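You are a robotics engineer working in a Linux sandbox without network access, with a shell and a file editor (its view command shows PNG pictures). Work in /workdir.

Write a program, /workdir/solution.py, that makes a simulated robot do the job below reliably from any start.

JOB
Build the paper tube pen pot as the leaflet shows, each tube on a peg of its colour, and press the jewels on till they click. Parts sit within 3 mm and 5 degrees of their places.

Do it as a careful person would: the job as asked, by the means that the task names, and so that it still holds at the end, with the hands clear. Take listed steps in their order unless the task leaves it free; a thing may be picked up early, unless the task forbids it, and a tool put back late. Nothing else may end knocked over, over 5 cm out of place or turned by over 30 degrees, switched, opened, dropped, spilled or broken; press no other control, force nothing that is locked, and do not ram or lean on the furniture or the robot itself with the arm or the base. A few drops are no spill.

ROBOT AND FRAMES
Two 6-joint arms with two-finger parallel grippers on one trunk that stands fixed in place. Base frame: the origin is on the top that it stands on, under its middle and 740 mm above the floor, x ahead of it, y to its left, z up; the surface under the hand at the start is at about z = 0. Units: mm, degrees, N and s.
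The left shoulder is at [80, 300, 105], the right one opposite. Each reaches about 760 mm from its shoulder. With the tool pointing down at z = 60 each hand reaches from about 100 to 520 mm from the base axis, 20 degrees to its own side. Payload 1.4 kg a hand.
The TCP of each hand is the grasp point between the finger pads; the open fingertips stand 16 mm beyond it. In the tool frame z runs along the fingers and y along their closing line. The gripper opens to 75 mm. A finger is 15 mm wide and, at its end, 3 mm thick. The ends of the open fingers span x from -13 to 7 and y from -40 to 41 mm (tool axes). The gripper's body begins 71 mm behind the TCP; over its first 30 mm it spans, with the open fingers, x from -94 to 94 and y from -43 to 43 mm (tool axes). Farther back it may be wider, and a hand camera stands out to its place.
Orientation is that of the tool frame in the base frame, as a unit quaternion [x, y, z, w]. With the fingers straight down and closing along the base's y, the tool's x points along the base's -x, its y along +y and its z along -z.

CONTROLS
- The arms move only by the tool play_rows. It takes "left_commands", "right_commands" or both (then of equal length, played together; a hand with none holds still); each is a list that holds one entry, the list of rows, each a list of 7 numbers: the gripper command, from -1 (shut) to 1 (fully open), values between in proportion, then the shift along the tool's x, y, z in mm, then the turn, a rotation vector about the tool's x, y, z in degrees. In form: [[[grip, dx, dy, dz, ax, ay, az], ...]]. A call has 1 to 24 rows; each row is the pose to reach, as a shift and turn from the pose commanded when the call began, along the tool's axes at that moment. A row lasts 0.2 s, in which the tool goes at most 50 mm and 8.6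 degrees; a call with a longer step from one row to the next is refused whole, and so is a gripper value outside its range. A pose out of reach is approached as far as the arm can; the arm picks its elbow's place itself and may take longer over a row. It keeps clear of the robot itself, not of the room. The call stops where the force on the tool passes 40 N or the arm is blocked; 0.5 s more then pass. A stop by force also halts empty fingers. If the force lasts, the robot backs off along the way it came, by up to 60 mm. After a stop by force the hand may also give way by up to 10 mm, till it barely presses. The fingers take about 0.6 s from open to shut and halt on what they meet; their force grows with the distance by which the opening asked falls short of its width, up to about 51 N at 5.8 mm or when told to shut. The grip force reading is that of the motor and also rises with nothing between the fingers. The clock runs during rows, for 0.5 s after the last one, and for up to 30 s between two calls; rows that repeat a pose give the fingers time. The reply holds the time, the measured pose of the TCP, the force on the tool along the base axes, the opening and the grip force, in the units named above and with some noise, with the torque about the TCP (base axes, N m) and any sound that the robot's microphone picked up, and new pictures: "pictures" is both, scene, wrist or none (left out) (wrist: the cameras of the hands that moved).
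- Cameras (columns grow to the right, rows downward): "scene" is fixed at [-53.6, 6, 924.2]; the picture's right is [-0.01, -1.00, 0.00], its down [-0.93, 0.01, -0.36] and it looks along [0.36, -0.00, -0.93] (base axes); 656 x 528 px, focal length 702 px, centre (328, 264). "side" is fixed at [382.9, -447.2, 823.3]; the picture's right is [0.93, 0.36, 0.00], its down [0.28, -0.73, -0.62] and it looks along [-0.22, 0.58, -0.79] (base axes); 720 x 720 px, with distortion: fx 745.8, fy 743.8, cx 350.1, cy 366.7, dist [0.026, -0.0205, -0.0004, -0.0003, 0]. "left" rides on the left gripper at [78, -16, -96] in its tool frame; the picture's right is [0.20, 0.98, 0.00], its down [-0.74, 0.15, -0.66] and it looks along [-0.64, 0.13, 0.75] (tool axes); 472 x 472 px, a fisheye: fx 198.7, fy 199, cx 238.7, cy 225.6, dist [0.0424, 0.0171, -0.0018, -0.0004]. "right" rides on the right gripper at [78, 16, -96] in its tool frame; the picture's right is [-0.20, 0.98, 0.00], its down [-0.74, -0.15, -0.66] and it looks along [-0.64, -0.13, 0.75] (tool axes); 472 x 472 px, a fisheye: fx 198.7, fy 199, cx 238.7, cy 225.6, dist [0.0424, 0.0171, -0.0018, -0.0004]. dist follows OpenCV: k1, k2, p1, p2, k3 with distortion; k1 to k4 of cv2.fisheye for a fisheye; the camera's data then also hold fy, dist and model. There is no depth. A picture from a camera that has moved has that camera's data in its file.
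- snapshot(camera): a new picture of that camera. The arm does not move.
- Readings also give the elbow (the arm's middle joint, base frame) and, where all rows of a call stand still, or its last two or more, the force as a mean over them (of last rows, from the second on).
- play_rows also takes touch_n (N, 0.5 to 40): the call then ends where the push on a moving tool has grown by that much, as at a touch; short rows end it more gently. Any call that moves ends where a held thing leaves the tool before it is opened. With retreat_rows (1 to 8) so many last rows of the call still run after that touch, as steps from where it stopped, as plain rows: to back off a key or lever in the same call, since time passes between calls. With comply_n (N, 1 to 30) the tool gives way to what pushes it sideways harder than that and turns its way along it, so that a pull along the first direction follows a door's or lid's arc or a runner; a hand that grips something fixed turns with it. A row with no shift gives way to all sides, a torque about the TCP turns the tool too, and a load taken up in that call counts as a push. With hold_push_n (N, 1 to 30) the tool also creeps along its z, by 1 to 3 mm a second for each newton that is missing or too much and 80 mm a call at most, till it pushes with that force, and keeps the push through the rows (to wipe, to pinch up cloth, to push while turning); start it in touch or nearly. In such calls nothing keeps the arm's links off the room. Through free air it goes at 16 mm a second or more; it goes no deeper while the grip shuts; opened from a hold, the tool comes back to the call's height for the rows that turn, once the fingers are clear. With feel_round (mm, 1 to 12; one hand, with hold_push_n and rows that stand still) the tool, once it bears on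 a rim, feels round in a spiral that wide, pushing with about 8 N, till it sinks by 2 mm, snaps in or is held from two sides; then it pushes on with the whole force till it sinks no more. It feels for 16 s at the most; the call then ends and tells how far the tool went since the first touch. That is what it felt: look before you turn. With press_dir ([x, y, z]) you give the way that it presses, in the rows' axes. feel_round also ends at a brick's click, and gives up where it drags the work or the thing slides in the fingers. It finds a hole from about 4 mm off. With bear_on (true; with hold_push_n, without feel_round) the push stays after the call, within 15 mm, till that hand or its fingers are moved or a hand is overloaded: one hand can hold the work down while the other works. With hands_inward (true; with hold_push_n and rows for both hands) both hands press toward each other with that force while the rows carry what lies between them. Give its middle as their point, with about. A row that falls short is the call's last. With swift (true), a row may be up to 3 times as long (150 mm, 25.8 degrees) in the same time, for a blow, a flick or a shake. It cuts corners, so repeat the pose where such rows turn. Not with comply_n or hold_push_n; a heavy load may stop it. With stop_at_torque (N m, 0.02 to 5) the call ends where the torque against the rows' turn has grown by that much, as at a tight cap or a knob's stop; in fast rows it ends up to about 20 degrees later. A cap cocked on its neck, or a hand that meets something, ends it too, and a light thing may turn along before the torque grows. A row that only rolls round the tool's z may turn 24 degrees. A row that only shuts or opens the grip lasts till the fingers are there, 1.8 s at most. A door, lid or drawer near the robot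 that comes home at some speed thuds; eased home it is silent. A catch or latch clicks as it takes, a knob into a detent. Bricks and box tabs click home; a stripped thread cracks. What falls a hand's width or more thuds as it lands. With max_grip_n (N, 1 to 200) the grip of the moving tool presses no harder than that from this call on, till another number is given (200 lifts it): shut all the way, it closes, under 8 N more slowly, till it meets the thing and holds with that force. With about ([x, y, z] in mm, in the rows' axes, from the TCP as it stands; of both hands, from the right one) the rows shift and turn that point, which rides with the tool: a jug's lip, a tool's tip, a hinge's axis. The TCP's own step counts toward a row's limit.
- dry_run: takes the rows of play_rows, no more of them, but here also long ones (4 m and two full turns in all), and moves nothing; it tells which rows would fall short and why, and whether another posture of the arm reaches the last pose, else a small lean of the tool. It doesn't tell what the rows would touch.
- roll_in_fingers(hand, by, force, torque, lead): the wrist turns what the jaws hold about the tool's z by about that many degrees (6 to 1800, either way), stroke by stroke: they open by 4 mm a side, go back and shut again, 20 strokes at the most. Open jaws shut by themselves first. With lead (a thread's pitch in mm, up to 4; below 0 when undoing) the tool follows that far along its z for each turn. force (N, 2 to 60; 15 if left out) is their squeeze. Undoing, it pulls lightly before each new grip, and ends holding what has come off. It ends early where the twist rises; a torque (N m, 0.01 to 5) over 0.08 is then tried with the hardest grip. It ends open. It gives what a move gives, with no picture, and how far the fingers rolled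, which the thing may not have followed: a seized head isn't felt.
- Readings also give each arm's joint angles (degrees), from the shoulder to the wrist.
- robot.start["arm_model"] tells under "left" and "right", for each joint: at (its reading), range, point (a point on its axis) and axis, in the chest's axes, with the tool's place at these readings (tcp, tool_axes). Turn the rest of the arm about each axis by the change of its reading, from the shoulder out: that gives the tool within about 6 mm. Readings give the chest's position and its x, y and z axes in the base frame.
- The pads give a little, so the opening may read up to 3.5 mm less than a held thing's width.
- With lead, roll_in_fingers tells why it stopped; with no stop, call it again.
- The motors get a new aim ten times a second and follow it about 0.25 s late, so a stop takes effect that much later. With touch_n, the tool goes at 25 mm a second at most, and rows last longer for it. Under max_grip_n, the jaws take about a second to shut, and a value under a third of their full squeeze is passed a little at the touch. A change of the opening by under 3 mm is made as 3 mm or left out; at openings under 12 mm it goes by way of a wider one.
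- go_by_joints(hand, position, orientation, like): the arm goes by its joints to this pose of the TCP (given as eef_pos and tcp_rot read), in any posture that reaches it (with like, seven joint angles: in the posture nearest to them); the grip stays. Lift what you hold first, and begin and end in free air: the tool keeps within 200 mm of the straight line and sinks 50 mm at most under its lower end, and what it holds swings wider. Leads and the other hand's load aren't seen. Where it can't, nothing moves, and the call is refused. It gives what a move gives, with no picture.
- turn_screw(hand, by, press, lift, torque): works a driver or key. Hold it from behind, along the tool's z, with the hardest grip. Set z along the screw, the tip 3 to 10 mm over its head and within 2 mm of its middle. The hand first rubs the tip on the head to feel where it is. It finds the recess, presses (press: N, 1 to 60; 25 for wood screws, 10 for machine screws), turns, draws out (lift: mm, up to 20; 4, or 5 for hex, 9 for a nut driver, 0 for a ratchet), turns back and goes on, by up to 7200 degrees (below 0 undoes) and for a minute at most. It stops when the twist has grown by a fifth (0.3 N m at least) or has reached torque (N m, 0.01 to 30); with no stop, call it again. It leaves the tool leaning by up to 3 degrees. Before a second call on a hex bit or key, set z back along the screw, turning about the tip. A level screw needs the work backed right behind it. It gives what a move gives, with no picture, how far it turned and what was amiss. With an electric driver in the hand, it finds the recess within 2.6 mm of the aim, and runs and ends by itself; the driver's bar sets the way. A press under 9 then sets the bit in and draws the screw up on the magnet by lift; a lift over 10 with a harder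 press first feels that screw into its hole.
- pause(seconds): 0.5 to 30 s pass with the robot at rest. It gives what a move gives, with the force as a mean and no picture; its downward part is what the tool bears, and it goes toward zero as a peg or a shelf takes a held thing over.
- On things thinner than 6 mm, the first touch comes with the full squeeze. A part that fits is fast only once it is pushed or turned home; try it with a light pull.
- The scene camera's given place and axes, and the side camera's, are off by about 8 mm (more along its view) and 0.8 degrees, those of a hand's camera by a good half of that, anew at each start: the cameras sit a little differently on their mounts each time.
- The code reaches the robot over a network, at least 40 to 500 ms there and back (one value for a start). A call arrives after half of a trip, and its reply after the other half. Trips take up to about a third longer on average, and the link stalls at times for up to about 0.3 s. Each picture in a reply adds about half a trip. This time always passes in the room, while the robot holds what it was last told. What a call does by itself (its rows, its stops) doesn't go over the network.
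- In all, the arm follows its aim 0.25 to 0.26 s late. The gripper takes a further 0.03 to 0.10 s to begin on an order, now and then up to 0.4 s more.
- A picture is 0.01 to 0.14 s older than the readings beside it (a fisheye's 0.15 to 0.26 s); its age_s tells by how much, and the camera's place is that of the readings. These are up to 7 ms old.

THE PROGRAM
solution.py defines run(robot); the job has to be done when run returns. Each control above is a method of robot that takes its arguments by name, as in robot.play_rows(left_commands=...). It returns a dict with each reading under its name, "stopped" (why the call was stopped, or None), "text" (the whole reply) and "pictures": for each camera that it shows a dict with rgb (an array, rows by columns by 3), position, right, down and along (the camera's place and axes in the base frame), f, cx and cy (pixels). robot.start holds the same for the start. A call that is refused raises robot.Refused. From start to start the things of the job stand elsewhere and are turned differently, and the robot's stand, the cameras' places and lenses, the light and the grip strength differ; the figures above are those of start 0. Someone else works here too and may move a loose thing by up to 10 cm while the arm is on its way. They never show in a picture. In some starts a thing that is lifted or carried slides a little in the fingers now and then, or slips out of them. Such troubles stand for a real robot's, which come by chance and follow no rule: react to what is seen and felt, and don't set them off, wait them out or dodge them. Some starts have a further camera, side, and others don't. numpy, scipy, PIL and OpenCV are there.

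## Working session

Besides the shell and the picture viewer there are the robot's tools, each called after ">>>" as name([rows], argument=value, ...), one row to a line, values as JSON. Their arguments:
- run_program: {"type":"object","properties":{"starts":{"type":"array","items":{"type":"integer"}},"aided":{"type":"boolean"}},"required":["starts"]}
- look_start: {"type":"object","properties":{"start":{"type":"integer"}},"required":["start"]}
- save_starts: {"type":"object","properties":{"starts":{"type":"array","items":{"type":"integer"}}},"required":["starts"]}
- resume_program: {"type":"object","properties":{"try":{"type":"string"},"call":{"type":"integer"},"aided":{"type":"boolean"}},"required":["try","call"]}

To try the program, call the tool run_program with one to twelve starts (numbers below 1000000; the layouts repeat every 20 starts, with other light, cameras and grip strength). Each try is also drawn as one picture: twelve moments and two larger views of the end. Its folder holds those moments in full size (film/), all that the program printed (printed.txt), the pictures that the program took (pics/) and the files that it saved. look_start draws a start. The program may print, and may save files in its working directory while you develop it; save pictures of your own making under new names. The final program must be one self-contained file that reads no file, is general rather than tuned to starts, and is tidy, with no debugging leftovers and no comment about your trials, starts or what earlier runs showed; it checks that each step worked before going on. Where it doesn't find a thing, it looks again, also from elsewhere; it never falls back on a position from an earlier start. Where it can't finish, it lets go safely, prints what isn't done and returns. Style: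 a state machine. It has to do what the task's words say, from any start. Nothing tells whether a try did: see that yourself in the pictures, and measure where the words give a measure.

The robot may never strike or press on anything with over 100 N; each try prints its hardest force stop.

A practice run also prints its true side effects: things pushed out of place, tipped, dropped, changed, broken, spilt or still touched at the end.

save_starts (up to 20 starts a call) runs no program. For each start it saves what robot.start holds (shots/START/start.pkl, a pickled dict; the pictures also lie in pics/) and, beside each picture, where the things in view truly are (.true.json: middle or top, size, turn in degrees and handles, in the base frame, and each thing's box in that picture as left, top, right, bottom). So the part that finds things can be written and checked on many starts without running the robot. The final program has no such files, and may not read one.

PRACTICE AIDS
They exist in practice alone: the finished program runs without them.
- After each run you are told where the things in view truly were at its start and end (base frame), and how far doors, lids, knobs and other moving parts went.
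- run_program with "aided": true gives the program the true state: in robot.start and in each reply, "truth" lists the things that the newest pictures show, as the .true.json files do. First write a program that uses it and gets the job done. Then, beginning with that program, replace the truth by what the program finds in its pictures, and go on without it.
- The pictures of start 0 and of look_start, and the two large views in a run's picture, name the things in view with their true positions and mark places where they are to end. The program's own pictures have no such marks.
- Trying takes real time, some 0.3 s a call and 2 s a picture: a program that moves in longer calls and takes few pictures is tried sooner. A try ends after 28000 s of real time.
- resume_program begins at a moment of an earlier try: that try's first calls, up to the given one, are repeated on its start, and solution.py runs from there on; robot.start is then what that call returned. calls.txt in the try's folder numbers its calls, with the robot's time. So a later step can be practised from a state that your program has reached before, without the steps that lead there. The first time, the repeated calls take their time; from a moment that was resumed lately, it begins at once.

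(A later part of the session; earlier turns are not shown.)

>>> run_program(starts=[167,187,172,174,176,177,179,180,181,182,183,184])

```text
start 167: the program ran to its end; ended at 710 s after 305 calls; force stops 0; side effects: none; picture: runs/039_start167/film.png
truly, at the start (base frame, mm): gold paper tube middle [332.0, 114.0, 53.0], turned -135.0 degrees; black paper tube middle [255.0, 115.0, 53.0], turned -135.0 degrees; purple paper tube middle [55.0, -85.0, 53.0], turned -135.0 degrees; purple paper tube middle [369.0, 151.0, 53.0], turned -135.0 degrees; black paper tube middle [94.0, -124.0, 53.0], turned -135.0 degrees; gold paper tube middle [330.0, 190.0, 53.0], turned -135.0 degrees; gold paper tube middle [93.0, -47.0, 53.0], turned -135.0 degrees; black paper tube middle [18.0, -122.0, 53.0], turned -135.0 degrees; purple paper tube middle [57.0, -161.0, 53.0], turned -135.0 degrees; purple paper tube middle [293.0, 153.0, 53.0], turned -135.0 degrees; black paper tube middle [294.0, 76.0, 53.0], turned -135.0 degrees; gold paper tube middle [132.0, -86.0, 53.0], turned -135.0 degrees; glitter rim middle [436.0, 71.0, 20.0], turned 125.0 degrees; pot divider middle [287.0, -79.0, 68.0], turned -135.0 degrees; red jewel middle [405.0, -46.0, 16.0], turned 137.0 degrees; red jewel middle [250.0, -227.0, 16.0], turned -43.0 degrees
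truly, at the end (base frame, mm): gold paper tube middle [236.0, 28.0, 67.0], turned -90.0 degrees; black paper tube middle [160.0, 7.0, 67.0], turned -165.0 degrees; purple paper tube middle [166.0, 27.0, 67.0], turned -179.0 degrees; purple paper tube middle [221.0, -27.0, 67.0], turned -150.0 degrees; black paper tube middle [201.0, -33.0, 67.0], turned -61.0 degrees; gold paper tube middle [221.0, 43.0, 67.0], turned 150.0 degrees; gold paper tube middle [166.0, -13.0, 67.0], turned -90.0 degrees; black paper tube middle [201.0, 48.0, 67.0], turned 163.0 degrees; purple paper tube middle [181.0, 42.0, 67.0], turned -151.0 degrees; purple paper tube middle [236.0, -13.0, 67.0], turned -83.0 degrees; black paper tube middle [241.0, 8.0, 67.0], turned -165.0 degrees; gold paper tube middle [181.0, -27.0, 67.0], turned -135.0 degrees; glitter rim middle [201.0, 7.0, 115.0], turned 135.0 degrees; pot divider middle [201.0, 8.0, 82.0], turned -135.0 degrees; red jewel middle [162.0, 7.0, 130.0], turned -138.0 degrees; red jewel middle [240.0, 7.0, 130.0], turned 78.0 degrees
The pen pot is built.

start 187: the program ran to its end; ended at 639 s after 293 calls; force stops 0; side effects: none; picture: runs/039_start187/film.png
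truly, at the start (base frame, mm): gold paper tube middle [332.0, 114.0, 53.0], turned -135.0 degrees; black paper tube middle [255.0, 115.0, 53.0], turned -135.0 degrees; purple paper tube middle [55.0, -85.0, 53.0], turned -135.0 degrees; purple paper tube middle [369.0, 151.0, 53.0], turned -135.0 degrees; black paper tube middle [94.0, -124.0, 53.0], turned -135.0 degrees; gold paper tube middle [330.0, 190.0, 53.0], turned -135.0 degrees; gold paper tube middle [93.0, -47.0, 53.0], turned -135.0 degrees; black paper tube middle [18.0, -122.0, 53.0], turned -135.0 degrees; purple paper tube middle [57.0, -161.0, 53.0], turned -135.0 degrees; purple paper tube middle [293.0, 153.0, 53.0], turned -135.0 degrees; black paper tube middle [294.0, 76.0, 53.0], turned -135.0 degrees; gold paper tube middle [132.0, -86.0, 53.0], turned -135.0 degrees; glitter rim middle [436.0, 71.0, 20.0], turned 125.0 degrees; pot divider middle [287.0, -79.0, 68.0], turned -135.0 degrees; red jewel middle [405.0, -46.0, 16.0], turned 137.0 degrees; red jewel middle [250.0, -227.0, 16.0], turned -43.0 degrees
truly, at the end (base frame, mm): gold paper tube middle [181.0, -28.0, 67.0], turned -44.0 degrees; black paper tube middle [201.0, -33.0, 67.0], turned -90.0 degrees; purple paper tube middle [236.0, -13.0, 67.0], turned -178.0 degrees; purple paper tube middle [181.0, 42.0, 67.0], turned -120.0 degrees; black paper tube middle [242.0, 7.0, 67.0], turned -151.0 degrees; gold paper tube middle [221.0, 42.0, 67.0], turned -105.0 degrees; gold paper tube middle [236.0, 28.0, 67.0], turned -135.0 degrees; black paper tube middle [201.0, 48.0, 67.0], turned 180.0 degrees; purple paper tube middle [166.0, 27.0, 67.0], turned -120.0 degrees; purple paper tube middle [221.0, -27.0, 67.0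], turned -148.0 degrees; black paper tube middle [160.0, 7.0, 67.0], turned -119.0 degrees; gold paper tube middle [166.0, -13.0, 67.0], turned -135.0 degrees; glitter rim middle [201.0, 7.0, 115.0], turned 135.0 degrees; pot divider middle [201.0, 7.0, 82.0], turned -135.0 degrees; red jewel middle [162.0, 7.0, 130.0], turned -148.0 degrees; red jewel middle [240.0, 8.0, 130.0], turned 32.0 degrees
The pen pot is built.

start 172: the program ran to its end; ended at 643 s after 317 calls; force stops 0; side effects: none; picture: runs/039_start172/film.png
truly, at the start (base frame, mm): gold paper tube middle [304.0, 165.0, 53.0], turned -90.0 degrees; black paper tube middle [249.0, 112.0, 53.0], turned -90.0 degrees; purple paper tube middle [249.0, -171.0, 53.0], turned -90.0 degrees; purple paper tube middle [304.0, 218.0, 53.0], turned -90.0 degrees; black paper tube middle [304.0, -171.0, 53.0], turned -90.0 degrees; gold paper tube middle [249.0, 218.0, 53.0], turned -90.0 degrees; gold paper tube middle [249.0, -118.0, 53.0], turned -90.0 degrees; black paper tube middle [249.0, -224.0, 53.0], turned -90.0 degrees; purple paper tube middle [304.0, -224.0, 53.0], turned -90.0 degrees; purple paper tube middle [249.0, 165.0, 53.0], turned -90.0 degrees; black paper tube middle [304.0, 112.0, 53.0], turned -90.0 degrees; gold paper tube middle [304.0, -118.0, 53.0], turned -90.0 degrees; glitter rim middle [416.0, 175.0, 20.0], turned 41.0 degrees; pot divider middle [409.0, -3.0, 68.0], turned -90.0 degrees; red jewel middle [453.0, -175.0, 16.0], turned 6.0 degrees; red jewel middle [373.0, -25.0, 16.0], turned -12.0 degrees
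truly, at the end (base frame, mm): gold paper tube middle [277.0, -42.0, 67.0], turned -133.0 degrees; black paper tube middle [259.0, -32.0, 67.0], turned -164.0 degrees; purple paper tube middle [248.0, -14.0, 67.0], turned 15.0 degrees; purple paper tube middle [326.0, 8.0, 67.0], turned -60.0 degrees; black paper tube middle [315.0, -32.0, 67.0], turned -86.0 degrees; gold paper tube middle [277.0, 36.0, 67.0], turned -120.0 degrees; gold paper tube middle [298.0, 36.0, 67.0], turned -101.0 degrees; black paper tube middle [316.0, 26.0, 67.0], turned -93.0 degrees; purple paper tube middle [326.0, -14.0, 67.0], turned -28.0 degrees; purple paper tube middle [248.0, 8.0, 67.0], turned -120.0 degrees; black paper tube middle [259.0, 26.0, 67.0], turned -104.0 degrees; gold paper tube middle [298.0, -42.0, 67.0], turned -90.0 degrees; glitter rim middle [286.0, -3.0, 115.0], turned 0.0 degrees; pot divider middle [287.0, -3.0, 82.0], turned -90.0 degrees; red jewel middle [259.0, 24.0, 130.0], turned 67.0 degrees; red jewel middle [314.0, -31.0, 130.0], turned 8.0 degrees
The pen pot is built.

start 174: the program ran to its end; ended at 746 s after 335 calls; force stops 0; side effects: none; picture: runs/039_start174/film.png
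truly, at the start (base frame, mm): gold paper tube middle [254.0, 215.0, 53.0], turned -90.0 degrees; black paper tube middle [199.0, 162.0, 53.0], turned -90.0 degrees; purple paper tube middle [199.0, -121.0, 53.0], turned -90.0 degrees; purple paper tube middle [254.0, 268.0, 53.0], turned -90.0 degrees; black paper tube middle [254.0, -121.0, 53.0], turned -90.0 degrees; gold paper tube middle [199.0, 268.0, 53.0], turned -90.0 degrees; gold paper tube middle [199.0, -68.0, 53.0], turned -90.0 degrees; black paper tube middle [199.0, -174.0, 53.0], turned -90.0 degrees; purple paper tube middle [254.0, -174.0, 53.0], turned -90.0 degrees; purple paper tube middle [199.0, 215.0, 53.0], turned -90.0 degrees; black paper tube middle [254.0, 162.0, 53.0], turned -90.0 degrees; gold paper tube middle [254.0, -68.0, 53.0], turned -90.0 degrees; glitter rim middle [393.0, 177.0, 20.0], turned 100.0 degrees; pot divider middle [359.0, 47.0, 68.0], turned -90.0 degrees; red jewel middle [389.0, 32.0, 16.0], turned -101.0 degrees; red jewel middle [437.0, 20.0, 16.0], turned 137.0 degrees
truly, at the end (base frame, mm): gold paper tube middle [226.0, 86.0, 67.0], turned -135.0 degrees; black paper tube middle [208.0, 76.0, 67.0], turned -3.0 degrees; purple paper tube middle [198.0, 37.0, 67.0], turned -76.0 degrees; purple paper tube middle [276.0, 58.0, 67.0], turned -150.0 degrees; black paper tube middle [208.0, 18.0, 67.0], turned -57.0 degrees; gold paper tube middle [226.0, 8.0, 67.0], turned -120.0 degrees; gold paper tube middle [248.0, 86.0, 67.0], turned -122.0 degrees; black paper tube middle [266.0, 18.0, 67.0], turned -45.0 degrees; purple paper tube middle [198.0, 57.0, 67.0], turned -135.0 degrees; purple paper tube middle [276.0, 37.0, 67.0], turned -180.0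 degrees; black paper tube middle [265.0, 75.0, 67.0], turned -87.0 degrees; gold paper tube middle [248.0, 8.0, 67.0], turned -75.0 degrees; glitter rim middle [238.0, 47.0, 115.0], turned 90.0 degrees; pot divider middle [237.0, 48.0, 82.0], turned -90.0 degrees; red jewel middle [266.0, 74.0, 130.0], turned -86.0 degrees; red jewel middle [210.0, 74.0, 130.0], turned 137.0 degrees
The pen pot is built.

start 176: the program ran to its end; ended at 732 s after 318 calls; force stops 0; side effects: none; picture: runs/039_start176/film.png
truly, at the start (base frame, mm): gold paper tube middle [254.0, 265.0, 53.0], turned -90.0 degrees; black paper tube middle [199.0, 212.0, 53.0], turned -90.0 degrees; purple paper tube middle [199.0, -71.0, 53.0], turned -90.0 degrees; purple paper tube middle [254.0, 318.0, 53.0], turned -90.0 degrees; black paper tube middle [254.0, -71.0, 53.0], turned -90.0 degrees; gold paper tube middle [199.0, 318.0, 53.0], turned -90.0 degrees; gold paper tube middle [199.0, -18.0, 53.0], turned -90.0 degrees; black paper tube middle [199.0, -124.0, 53.0], turned -90.0 degrees; purple paper tube middle [254.0, -124.0, 53.0], turned -90.0 degrees; purple paper tube middle [199.0, 265.0, 53.0], turned -90.0 degrees; black paper tube middle [254.0, 212.0, 53.0], turned -90.0 degrees; gold paper tube middle [254.0, -18.0, 53.0], turned -90.0 degrees; glitter rim middle [366.0, 267.0, 20.0], turned -170.0 degrees; pot divider middle [359.0, 97.0, 68.0], turned -90.0 degrees; red jewel middle [404.0, 96.0, 16.0], turned 149.0 degrees; red jewel middle [450.0, -97.0, 16.0], turned -96.0 degrees
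truly, at the end (base frame, mm): gold paper tube middle [248.0, 58.0, 67.0], turned -151.0 degrees; purple paper tube middle [198.0, 86.0, 67.0], turned -89.0 degrees; purple paper tube middle [276.0, 108.0, 67.0], turned 165.0 degrees; black paper tube middle [209.0, 68.0, 67.0], turned -76.0 degrees; gold paper tube middle [227.0, 136.0, 67.0], turned -135.0 degrees; gold paper tube middle [226.0, 58.0, 67.0], turned -30.0 degrees; black paper tube middle [208.0, 126.0, 67.0], turned -45.0 degrees; purple paper tube middle [276.0, 86.0, 67.0], turned -30.0 degrees; purple paper tube middle [198.0, 107.0, 67.0], turned 165.0 degrees; black paper tube middle [266.0, 125.0, 67.0], turned -89.0 degrees; gold paper tube middle [248.0, 136.0, 67.0], turned -75.0 degrees; glitter rim middle [238.0, 97.0, 115.0], turned -180.0 degrees; pot divider middle [237.0, 97.0, 82.0], turned -90.0 degrees; red jewel middle [211.0, 125.0, 130.0], turned 165.0 degrees; red jewel middle [266.0, 70.0, 130.0], turned -52.0 degrees; red jewel middle [211.0, 69.0, 130.0], turned 85.0 degrees
The pen pot is built.

start 177: the program ran to its end; ended at 686 s after 284 calls; force stops 0; side effects: none; picture: runs/039_start177/film.png
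truly, at the start (base frame, mm): gold paper tube middle [254.0, 265.0, 53.0], turned -90.0 degrees; black paper tube middle [199.0, 212.0, 53.0], turned -90.0 degrees; purple paper tube middle [199.0, -71.0, 53.0], turned -90.0 degrees; purple paper tube middle [254.0, 318.0, 53.0], turned -90.0 degrees; black paper tube middle [254.0, -71.0, 53.0], turned -90.0 degrees; gold paper tube middle [199.0, 318.0, 53.0], turned -90.0 degrees; gold paper tube middle [199.0, -18.0, 53.0], turned -90.0 degrees; black paper tube middle [199.0, -124.0, 53.0], turned -90.0 degrees; purple paper tube middle [254.0, -124.0, 53.0], turned -90.0 degrees; purple paper tube middle [199.0, 265.0, 53.0], turned -90.0 degrees; black paper tube middle [254.0, 212.0, 53.0], turned -90.0 degrees; gold paper tube middle [254.0, -18.0, 53.0], turned -90.0 degrees; glitter rim middle [368.0, 220.0, 20.0], turned 91.0 degrees; pot divider middle [359.0, 97.0, 68.0], turned -90.0 degrees; red jewel middle [392.0, -64.0, 16.0], turned 172.0 degrees; red jewel middle [307.0, -99.0, 16.0], turned 21.0 degrees
truly, at the end (base frame, mm): gold paper tube middle [248.0, 58.0, 67.0], turned -151.0 degrees; black paper tube middle [266.0, 68.0, 67.0], turned 176.0 degrees; purple paper tube middle [276.0, 87.0, 67.0], turned -75.0 degrees; purple paper tube middle [276.0, 108.0, 67.0], turned 180.0 degrees; black paper tube middle [266.0, 126.0, 67.0], turned -60.0 degrees; gold paper tube middle [227.0, 57.0, 67.0], turned -150.0 degrees; gold paper tube middle [227.0, 136.0, 67.0], turned -16.0 degrees; black paper tube middle [208.0, 125.0, 67.0], turned -30.0 degrees; purple paper tube middle [198.0, 86.0, 67.0], turned -30.0 degrees; purple paper tube middle [198.0, 108.0, 67.0], turned 149.0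 degrees; black paper tube middle [208.0, 68.0, 67.0], turned -104.0 degrees; gold paper tube middle [247.0, 136.0, 67.0], turned -75.0 degrees; glitter rim middle [237.0, 97.0, 115.0], turned 91.0 degrees; pot divider middle [237.0, 97.0, 82.0], turned -90.0 degrees; red jewel middle [265.0, 125.0, 130.0], turned 127.0 degrees; red jewel middle [210.0, 69.0, 130.0], turned 52.0 degrees
The pen pot is built.

start 179: the program ran to its end; ended at 667 s after 327 calls; force stops 0; side effects: none; picture: runs/039_start179/film.png
truly, at the start (base frame, mm): gold paper tube middle [304.0, 265.0, 53.0], turned -90.0 degrees; black paper tube middle [249.0, 212.0, 53.0], turned -90.0 degrees; purple paper tube middle [249.0, -71.0, 53.0], turned -90.0 degrees; purple paper tube middle [304.0, 318.0, 53.0], turned -90.0 degrees; black paper tube middle [304.0, -71.0, 53.0], turned -90.0 degrees; gold paper tube middle [249.0, 318.0, 53.0], turned -90.0 degrees; gold paper tube middle [249.0, -18.0, 53.0], turned -90.0 degrees; black paper tube middle [249.0, -124.0, 53.0], turned -90.0 degrees; purple paper tube middle [304.0, -124.0, 53.0], turned -90.0 degrees; purple paper tube middle [249.0, 265.0, 53.0], turned -90.0 degrees; black paper tube middle [304.0, 212.0, 53.0], turned -90.0 degrees; gold paper tube middle [304.0, -18.0, 53.0], turned -90.0 degrees; glitter rim middle [446.0, 271.0, 20.0], turned 73.0 degrees; pot divider middle [409.0, 97.0, 68.0], turned -90.0 degrees; red jewel middle [463.0, -1.0, 16.0], turned -81.0 degrees; red jewel middle [388.0, 159.0, 16.0], turned -131.0 degrees
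truly, at the end (base frame, mm): gold paper tube middle [298.0, 136.0, 67.0], turned -120.0 degrees; black paper tube middle [259.0, 125.0, 67.0], turned -30.0 degrees; purple paper tube middle [248.0, 86.0, 67.0], turned -105.0 degrees; purple paper tube middle [326.0, 107.0, 67.0], turned 179.0 degrees; black paper tube middle [258.0, 68.0, 67.0], turned -60.0 degrees; gold paper tube middle [277.0, 136.0, 67.0], turned -135.0 degrees; gold paper tube middle [277.0, 58.0, 67.0], turned -16.0 degrees; black paper tube middle [316.0, 68.0, 67.0], turned -16.0 degrees; purple paper tube middle [248.0, 107.0, 67.0], turned -121.0 degrees; purple paper tube middle [326.0, 86.0, 67.0], turned 178.0 degrees; black paper tube middle [316.0, 125.0, 67.0], turned -90.0 degrees; gold paper tube middle [298.0, 58.0, 67.0], turned -90.0 degrees; glitter rim middle [287.0, 97.0, 115.0], turned 0.0 degrees; pot divider middle [287.0, 97.0, 82.0], turned -90.0 degrees; red jewel middle [315.0, 124.0, 130.0], turned -108.0 degrees; red jewel middle [315.0, 69.0, 130.0], turned -101.0 degrees
The pen pot is built.

start 180: the program ran to its end; ended at 647 s after 301 calls; force stops 0; side effects: none; picture: runs/039_start180/film.png
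truly, at the start (base frame, mm): gold paper tube middle [254.0, 215.0, 53.0], turned -90.0 degrees; black paper tube middle [199.0, 162.0, 53.0], turned -90.0 degrees; purple paper tube middle [199.0, -121.0, 53.0], turned -90.0 degrees; purple paper tube middle [254.0, 268.0, 53.0], turned -90.0 degrees; black paper tube middle [254.0, -121.0, 53.0], turned -90.0 degrees; gold paper tube middle [199.0, 268.0, 53.0], turned -90.0 degrees; gold paper tube middle [199.0, -68.0, 53.0], turned -90.0 degrees; black paper tube middle [199.0, -174.0, 53.0], turned -90.0 degrees; purple paper tube middle [254.0, -174.0, 53.0], turned -90.0 degrees; purple paper tube middle [199.0, 215.0, 53.0], turned -90.0 degrees; black paper tube middle [254.0, 162.0, 53.0], turned -90.0 degrees; gold paper tube middle [254.0, -68.0, 53.0], turned -90.0 degrees; glitter rim middle [393.0, 200.0, 20.0], turned -102.0 degrees; pot divider middle [359.0, 47.0, 68.0], turned -90.0 degrees; red jewel middle [406.0, 107.0, 16.0], turned -178.0 degrees; red jewel middle [452.0, -35.0, 16.0], turned 99.0 degrees
truly, at the end (base frame, mm): gold paper tube middle [227.0, 8.0, 67.0], turned -119.0 degrees; black paper tube middle [266.0, 18.0, 67.0], turned -120.0 degrees; purple paper tube middle [198.0, 36.0, 67.0], turned -60.0 degrees; purple paper tube middle [276.0, 57.0, 67.0], turned -150.0 degrees; black paper tube middle [209.0, 19.0, 67.0], turned -76.0 degrees; gold paper tube middle [247.0, 8.0, 67.0], turned -120.0 degrees; gold paper tube middle [248.0, 86.0, 67.0], turned -14.0 degrees; black paper tube middle [209.0, 75.0, 67.0], turned -19.0 degrees; purple paper tube middle [198.0, 57.0, 67.0], turned -104.0 degrees; purple paper tube middle [276.0, 36.0, 67.0], turned 165.0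 degrees; black paper tube middle [266.0, 75.0, 67.0], turned -75.0 degrees; gold paper tube middle [226.0, 86.0, 67.0], turned -105.0 degrees; glitter rim middle [237.0, 48.0, 115.0], turned 180.0 degrees; pot divider middle [237.0, 47.0, 82.0], turned -90.0 degrees; red jewel middle [210.0, 75.0, 130.0], turned -177.0 degrees; red jewel middle [265.0, 75.0, 130.0], turned 52.0 degrees
The pen pot is built.

start 181: the program ran to its end; ended at 605 s after 296 calls; force stops 0; side effects: none; picture: runs/039_start181/film.png
truly, at the start (base frame, mm): gold paper tube middle [304.0, 215.0, 53.0], turned -90.0 degrees; black paper tube middle [249.0, 162.0, 53.0], turned -90.0 degrees; purple paper tube middle [249.0, -121.0, 53.0], turned -90.0 degrees; purple paper tube middle [304.0, 268.0, 53.0], turned -90.0 degrees; black paper tube middle [304.0, -121.0, 53.0], turned -90.0 degrees; gold paper tube middle [249.0, 268.0, 53.0], turned -90.0 degrees; gold paper tube middle [249.0, -68.0, 53.0], turned -90.0 degrees; black paper tube middle [249.0, -174.0, 53.0], turned -90.0 degrees; purple paper tube middle [304.0, -174.0, 53.0], turned -90.0 degrees; purple paper tube middle [249.0, 215.0, 53.0], turned -90.0 degrees; black paper tube middle [304.0, 162.0, 53.0], turned -90.0 degrees; gold paper tube middle [304.0, -68.0, 53.0], turned -90.0 degrees; glitter rim middle [443.0, 238.0, 20.0], turned -88.0 degrees; pot divider middle [409.0, 47.0, 68.0], turned -90.0 degrees; red jewel middle [502.0, 136.0, 16.0], turned 9.0 degrees; red jewel middle [400.0, -132.0, 16.0], turned 45.0 degrees
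truly, at the end (base frame, mm): gold paper tube middle [297.0, 8.0, 67.0], turned -134.0 degrees; black paper tube middle [259.0, 18.0, 67.0], turned -43.0 degrees; purple paper tube middle [326.0, 58.0, 67.0], turned -90.0 degrees; purple paper tube middle [248.0, 36.0, 67.0], turned -150.0 degrees; black paper tube middle [316.0, 18.0, 67.0], turned -30.0 degrees; gold paper tube middle [277.0, 86.0, 67.0], turned -120.0 degrees; gold paper tube middle [298.0, 86.0, 67.0], turned -120.0 degrees; black paper tube middle [259.0, 76.0, 67.0], turned -30.0 degrees; purple paper tube middle [326.0, 37.0, 67.0], turned -150.0 degrees; purple paper tube middle [248.0, 57.0, 67.0], turned 167.0 degrees; black paper tube middle [316.0, 76.0, 67.0], turned -89.0 degrees; gold paper tube middle [277.0, 8.0, 67.0], turned -90.0 degrees; glitter rim middle [288.0, 47.0, 115.0], turned -90.0 degrees; pot divider middle [287.0, 47.0, 82.0], turned -90.0 degrees; red jewel middle [260.0, 75.0, 130.0], turned -20.0 degrees; red jewel middle [315.0, 20.0, 130.0], turned 44.0 degrees
The pen pot is built.

start 182: the program ran to its end; ended at 668 s after 298 calls; force stops 0; side effects: none; picture: runs/039_start182/film.png
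truly, at the start (base frame, mm): gold paper tube middle [254.0, 215.0, 53.0], turned -90.0 degrees; black paper tube middle [199.0, 162.0, 53.0], turned -90.0 degrees; purple paper tube middle [199.0, -121.0, 53.0], turned -90.0 degrees; purple paper tube middle [254.0, 268.0, 53.0], turned -90.0 degrees; black paper tube middle [254.0, -121.0, 53.0], turned -90.0 degrees; gold paper tube middle [199.0, 268.0, 53.0], turned -90.0 degrees; gold paper tube middle [199.0, -68.0, 53.0], turned -90.0 degrees; black paper tube middle [199.0, -174.0, 53.0], turned -90.0 degrees; purple paper tube middle [254.0, -174.0, 53.0], turned -90.0 degrees; purple paper tube middle [199.0, 215.0, 53.0], turned -90.0 degrees; black paper tube middle [254.0, 162.0, 53.0], turned -90.0 degrees; gold paper tube middle [254.0, -68.0, 53.0], turned -90.0 degrees; glitter rim middle [369.0, 197.0, 20.0], turned -90.0 degrees; pot divider middle [359.0, 47.0, 68.0], turned -90.0 degrees; red jewel middle [452.0, 232.0, 16.0], turned -69.0 degrees; red jewel middle [390.0, -45.0, 16.0], turned -8.0 degrees
truly, at the end (base frame, mm): gold paper tube middle [247.0, 8.0, 67.0], turned -135.0 degrees; black paper tube middle [265.0, 19.0, 67.0], turned -120.0 degrees; purple paper tube middle [198.0, 36.0, 67.0], turned -83.0 degrees; purple paper tube middle [276.0, 57.0, 67.0], turned -150.0 degrees; black paper tube middle [208.0, 18.0, 67.0], turned -61.0 degrees; gold paper tube middle [227.0, 8.0, 67.0], turned -120.0 degrees; gold paper tube middle [227.0, 86.0, 67.0], turned -11.0 degrees; black paper tube middle [209.0, 76.0, 67.0], turned -45.0 degrees; purple paper tube middle [276.0, 36.0, 67.0], turned -106.0 degrees; purple paper tube middle [198.0, 57.0, 67.0], turned 153.0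 degrees; black paper tube middle [266.0, 75.0, 67.0], turned -91.0 degrees; gold paper tube middle [248.0, 85.0, 67.0], turned -91.0 degrees; glitter rim middle [238.0, 47.0, 115.0], turned 180.0 degrees; pot divider middle [237.0, 47.0, 82.0], turned -90.0 degrees; red jewel middle [210.0, 75.0, 130.0], turned -99.0 degrees; red jewel middle [210.0, 20.0, 130.0], turned 67.0 degrees
The pen pot is built.

start 183: the program ran to its end; ended at 727 s after 315 calls; force stops 0; side effects: none; picture: runs/039_start183/film.png
truly, at the start (base frame, mm): gold paper tube middle [304.0, 315.0, 53.0], turned -90.0 degrees; black paper tube middle [249.0, 262.0, 53.0], turned -90.0 degrees; purple paper tube middle [249.0, -21.0, 53.0], turned -90.0 degrees; purple paper tube middle [304.0, 368.0, 53.0], turned -90.0 degrees; black paper tube middle [304.0, -21.0, 53.0], turned -90.0 degrees; gold paper tube middle [249.0, 368.0, 53.0], turned -90.0 degrees; gold paper tube middle [249.0, 32.0, 53.0], turned -90.0 degrees; black paper tube middle [249.0, -74.0, 53.0], turned -90.0 degrees; purple paper tube middle [304.0, -74.0, 53.0], turned -90.0 degrees; purple paper tube middle [249.0, 315.0, 53.0], turned -90.0 degrees; black paper tube middle [304.0, 262.0, 53.0], turned -90.0 degrees; gold paper tube middle [304.0, 32.0, 53.0], turned -90.0 degrees; glitter rim middle [439.0, 259.0, 20.0], turned -132.0 degrees; pot divider middle [409.0, 147.0, 68.0], turned -90.0 degrees; red jewel middle [499.0, 72.0, 16.0], turned -172.0 degrees; red jewel middle [451.0, 122.0, 16.0], turned -67.0 degrees
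truly, at the end (base frame, mm): gold paper tube middle [297.0, 108.0, 67.0], turned -120.0 degrees; black paper tube middle [316.0, 118.0, 67.0], turned -16.0 degrees; purple paper tube middle [326.0, 137.0, 67.0], turned -90.0 degrees; purple paper tube middle [326.0, 157.0, 67.0], turned 180.0 degrees; black paper tube middle [258.0, 118.0, 67.0], turned -90.0 degrees; gold paper tube middle [277.0, 108.0, 67.0], turned -151.0 degrees; gold paper tube middle [277.0, 186.0, 67.0], turned 0.0 degrees; black paper tube middle [258.0, 176.0, 67.0], turned -31.0 degrees; purple paper tube middle [248.0, 137.0, 67.0], turned -90.0 degrees; purple paper tube middle [248.0, 158.0, 67.0], turned 135.0 degrees; black paper tube middle [316.0, 175.0, 67.0], turned -90.0 degrees; gold paper tube middle [298.0, 186.0, 67.0], turned -104.0 degrees; glitter rim middle [287.0, 148.0, 115.0], turned 180.0 degrees; pot divider middle [287.0, 147.0, 82.0], turned -90.0 degrees; red jewel middle [315.0, 175.0, 130.0], turned 142.0 degrees; red jewel middle [314.0, 120.0, 130.0], turned -67.0 degrees
The pen pot is built.

start 184: the program ran to its end; ended at 2104 s after 625 calls; force stops 0; side effects: none; picture: runs/039_start184/film.png
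truly, at the start (base frame, mm): gold paper tube middle [204.0, 165.0, 53.0], turned -90.0 degrees; black paper tube middle [149.0, 112.0, 53.0], turned -90.0 degrees; purple paper tube middle [149.0, -171.0, 53.0], turned -90.0 degrees; purple paper tube middle [204.0, 218.0, 53.0], turned -90.0 degrees; black paper tube middle [204.0, -171.0, 53.0], turned -90.0 degrees; gold paper tube middle [149.0, 218.0, 53.0], turned -90.0 degrees; gold paper tube middle [149.0, -118.0, 53.0], turned -90.0 degrees; black paper tube middle [149.0, -224.0, 53.0], turned -90.0 degrees; purple paper tube middle [204.0, -224.0, 53.0], turned -90.0 degrees; purple paper tube middle [149.0, 165.0, 53.0], turned -90.0 degrees; black paper tube middle [204.0, 112.0, 53.0], turned -90.0 degrees; gold paper tube middle [204.0, -118.0, 53.0], turned -90.0 degrees; glitter rim middle [347.0, 146.0, 20.0], turned 99.0 degrees; pot divider middle [309.0, -3.0, 68.0], turned -90.0 degrees; red jewel middle [373.0, -108.0, 16.0], turned 71.0 degrees; red jewel middle [261.0, -183.0, 16.0], turned 142.0 degrees
truly, at the end (base frame, mm): gold paper tube middle [198.0, -42.0, 67.0], turned -134.0 degrees; black paper tube middle [215.0, -31.0, 67.0], turned -44.0 degrees; purple paper tube middle [149.0, -171.0, 53.0], turned -90.0 degrees; purple paper tube middle [204.0, 218.0, 53.0], turned -90.0 degrees; black paper tube middle [204.0, -171.0, 53.0], turned -90.0 degrees; gold paper tube middle [176.0, 36.0, 67.0], turned -128.0 degrees; gold paper tube middle [176.0, -42.0, 67.0], turned -120.0 degrees; black paper tube middle [149.0, -224.0, 53.0], turned -90.0 degrees; purple paper tube middle [204.0, -224.0, 53.0], turned -90.0 degrees; purple paper tube middle [149.0, 165.0, 53.0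], turned -90.0 degrees; black paper tube middle [158.0, 26.0, 67.0], turned -85.0 degrees; gold paper tube middle [198.0, 36.0, 67.0], turned -103.0 degrees; glitter rim middle [347.0, 146.0, 20.0], turned 99.0 degrees; pot divider middle [309.0, -3.0, 68.0], turned -90.0 degrees; red jewel middle [373.0, -108.0, 16.0], turned 71.0 degrees; red jewel middle [261.0, -183.0, 16.0], turned 142.0 degrees
Not done: 2 black tube, 4 purple tube, 1 rim, 1 divider, 4 jewel (no tube for this step is seen).
```

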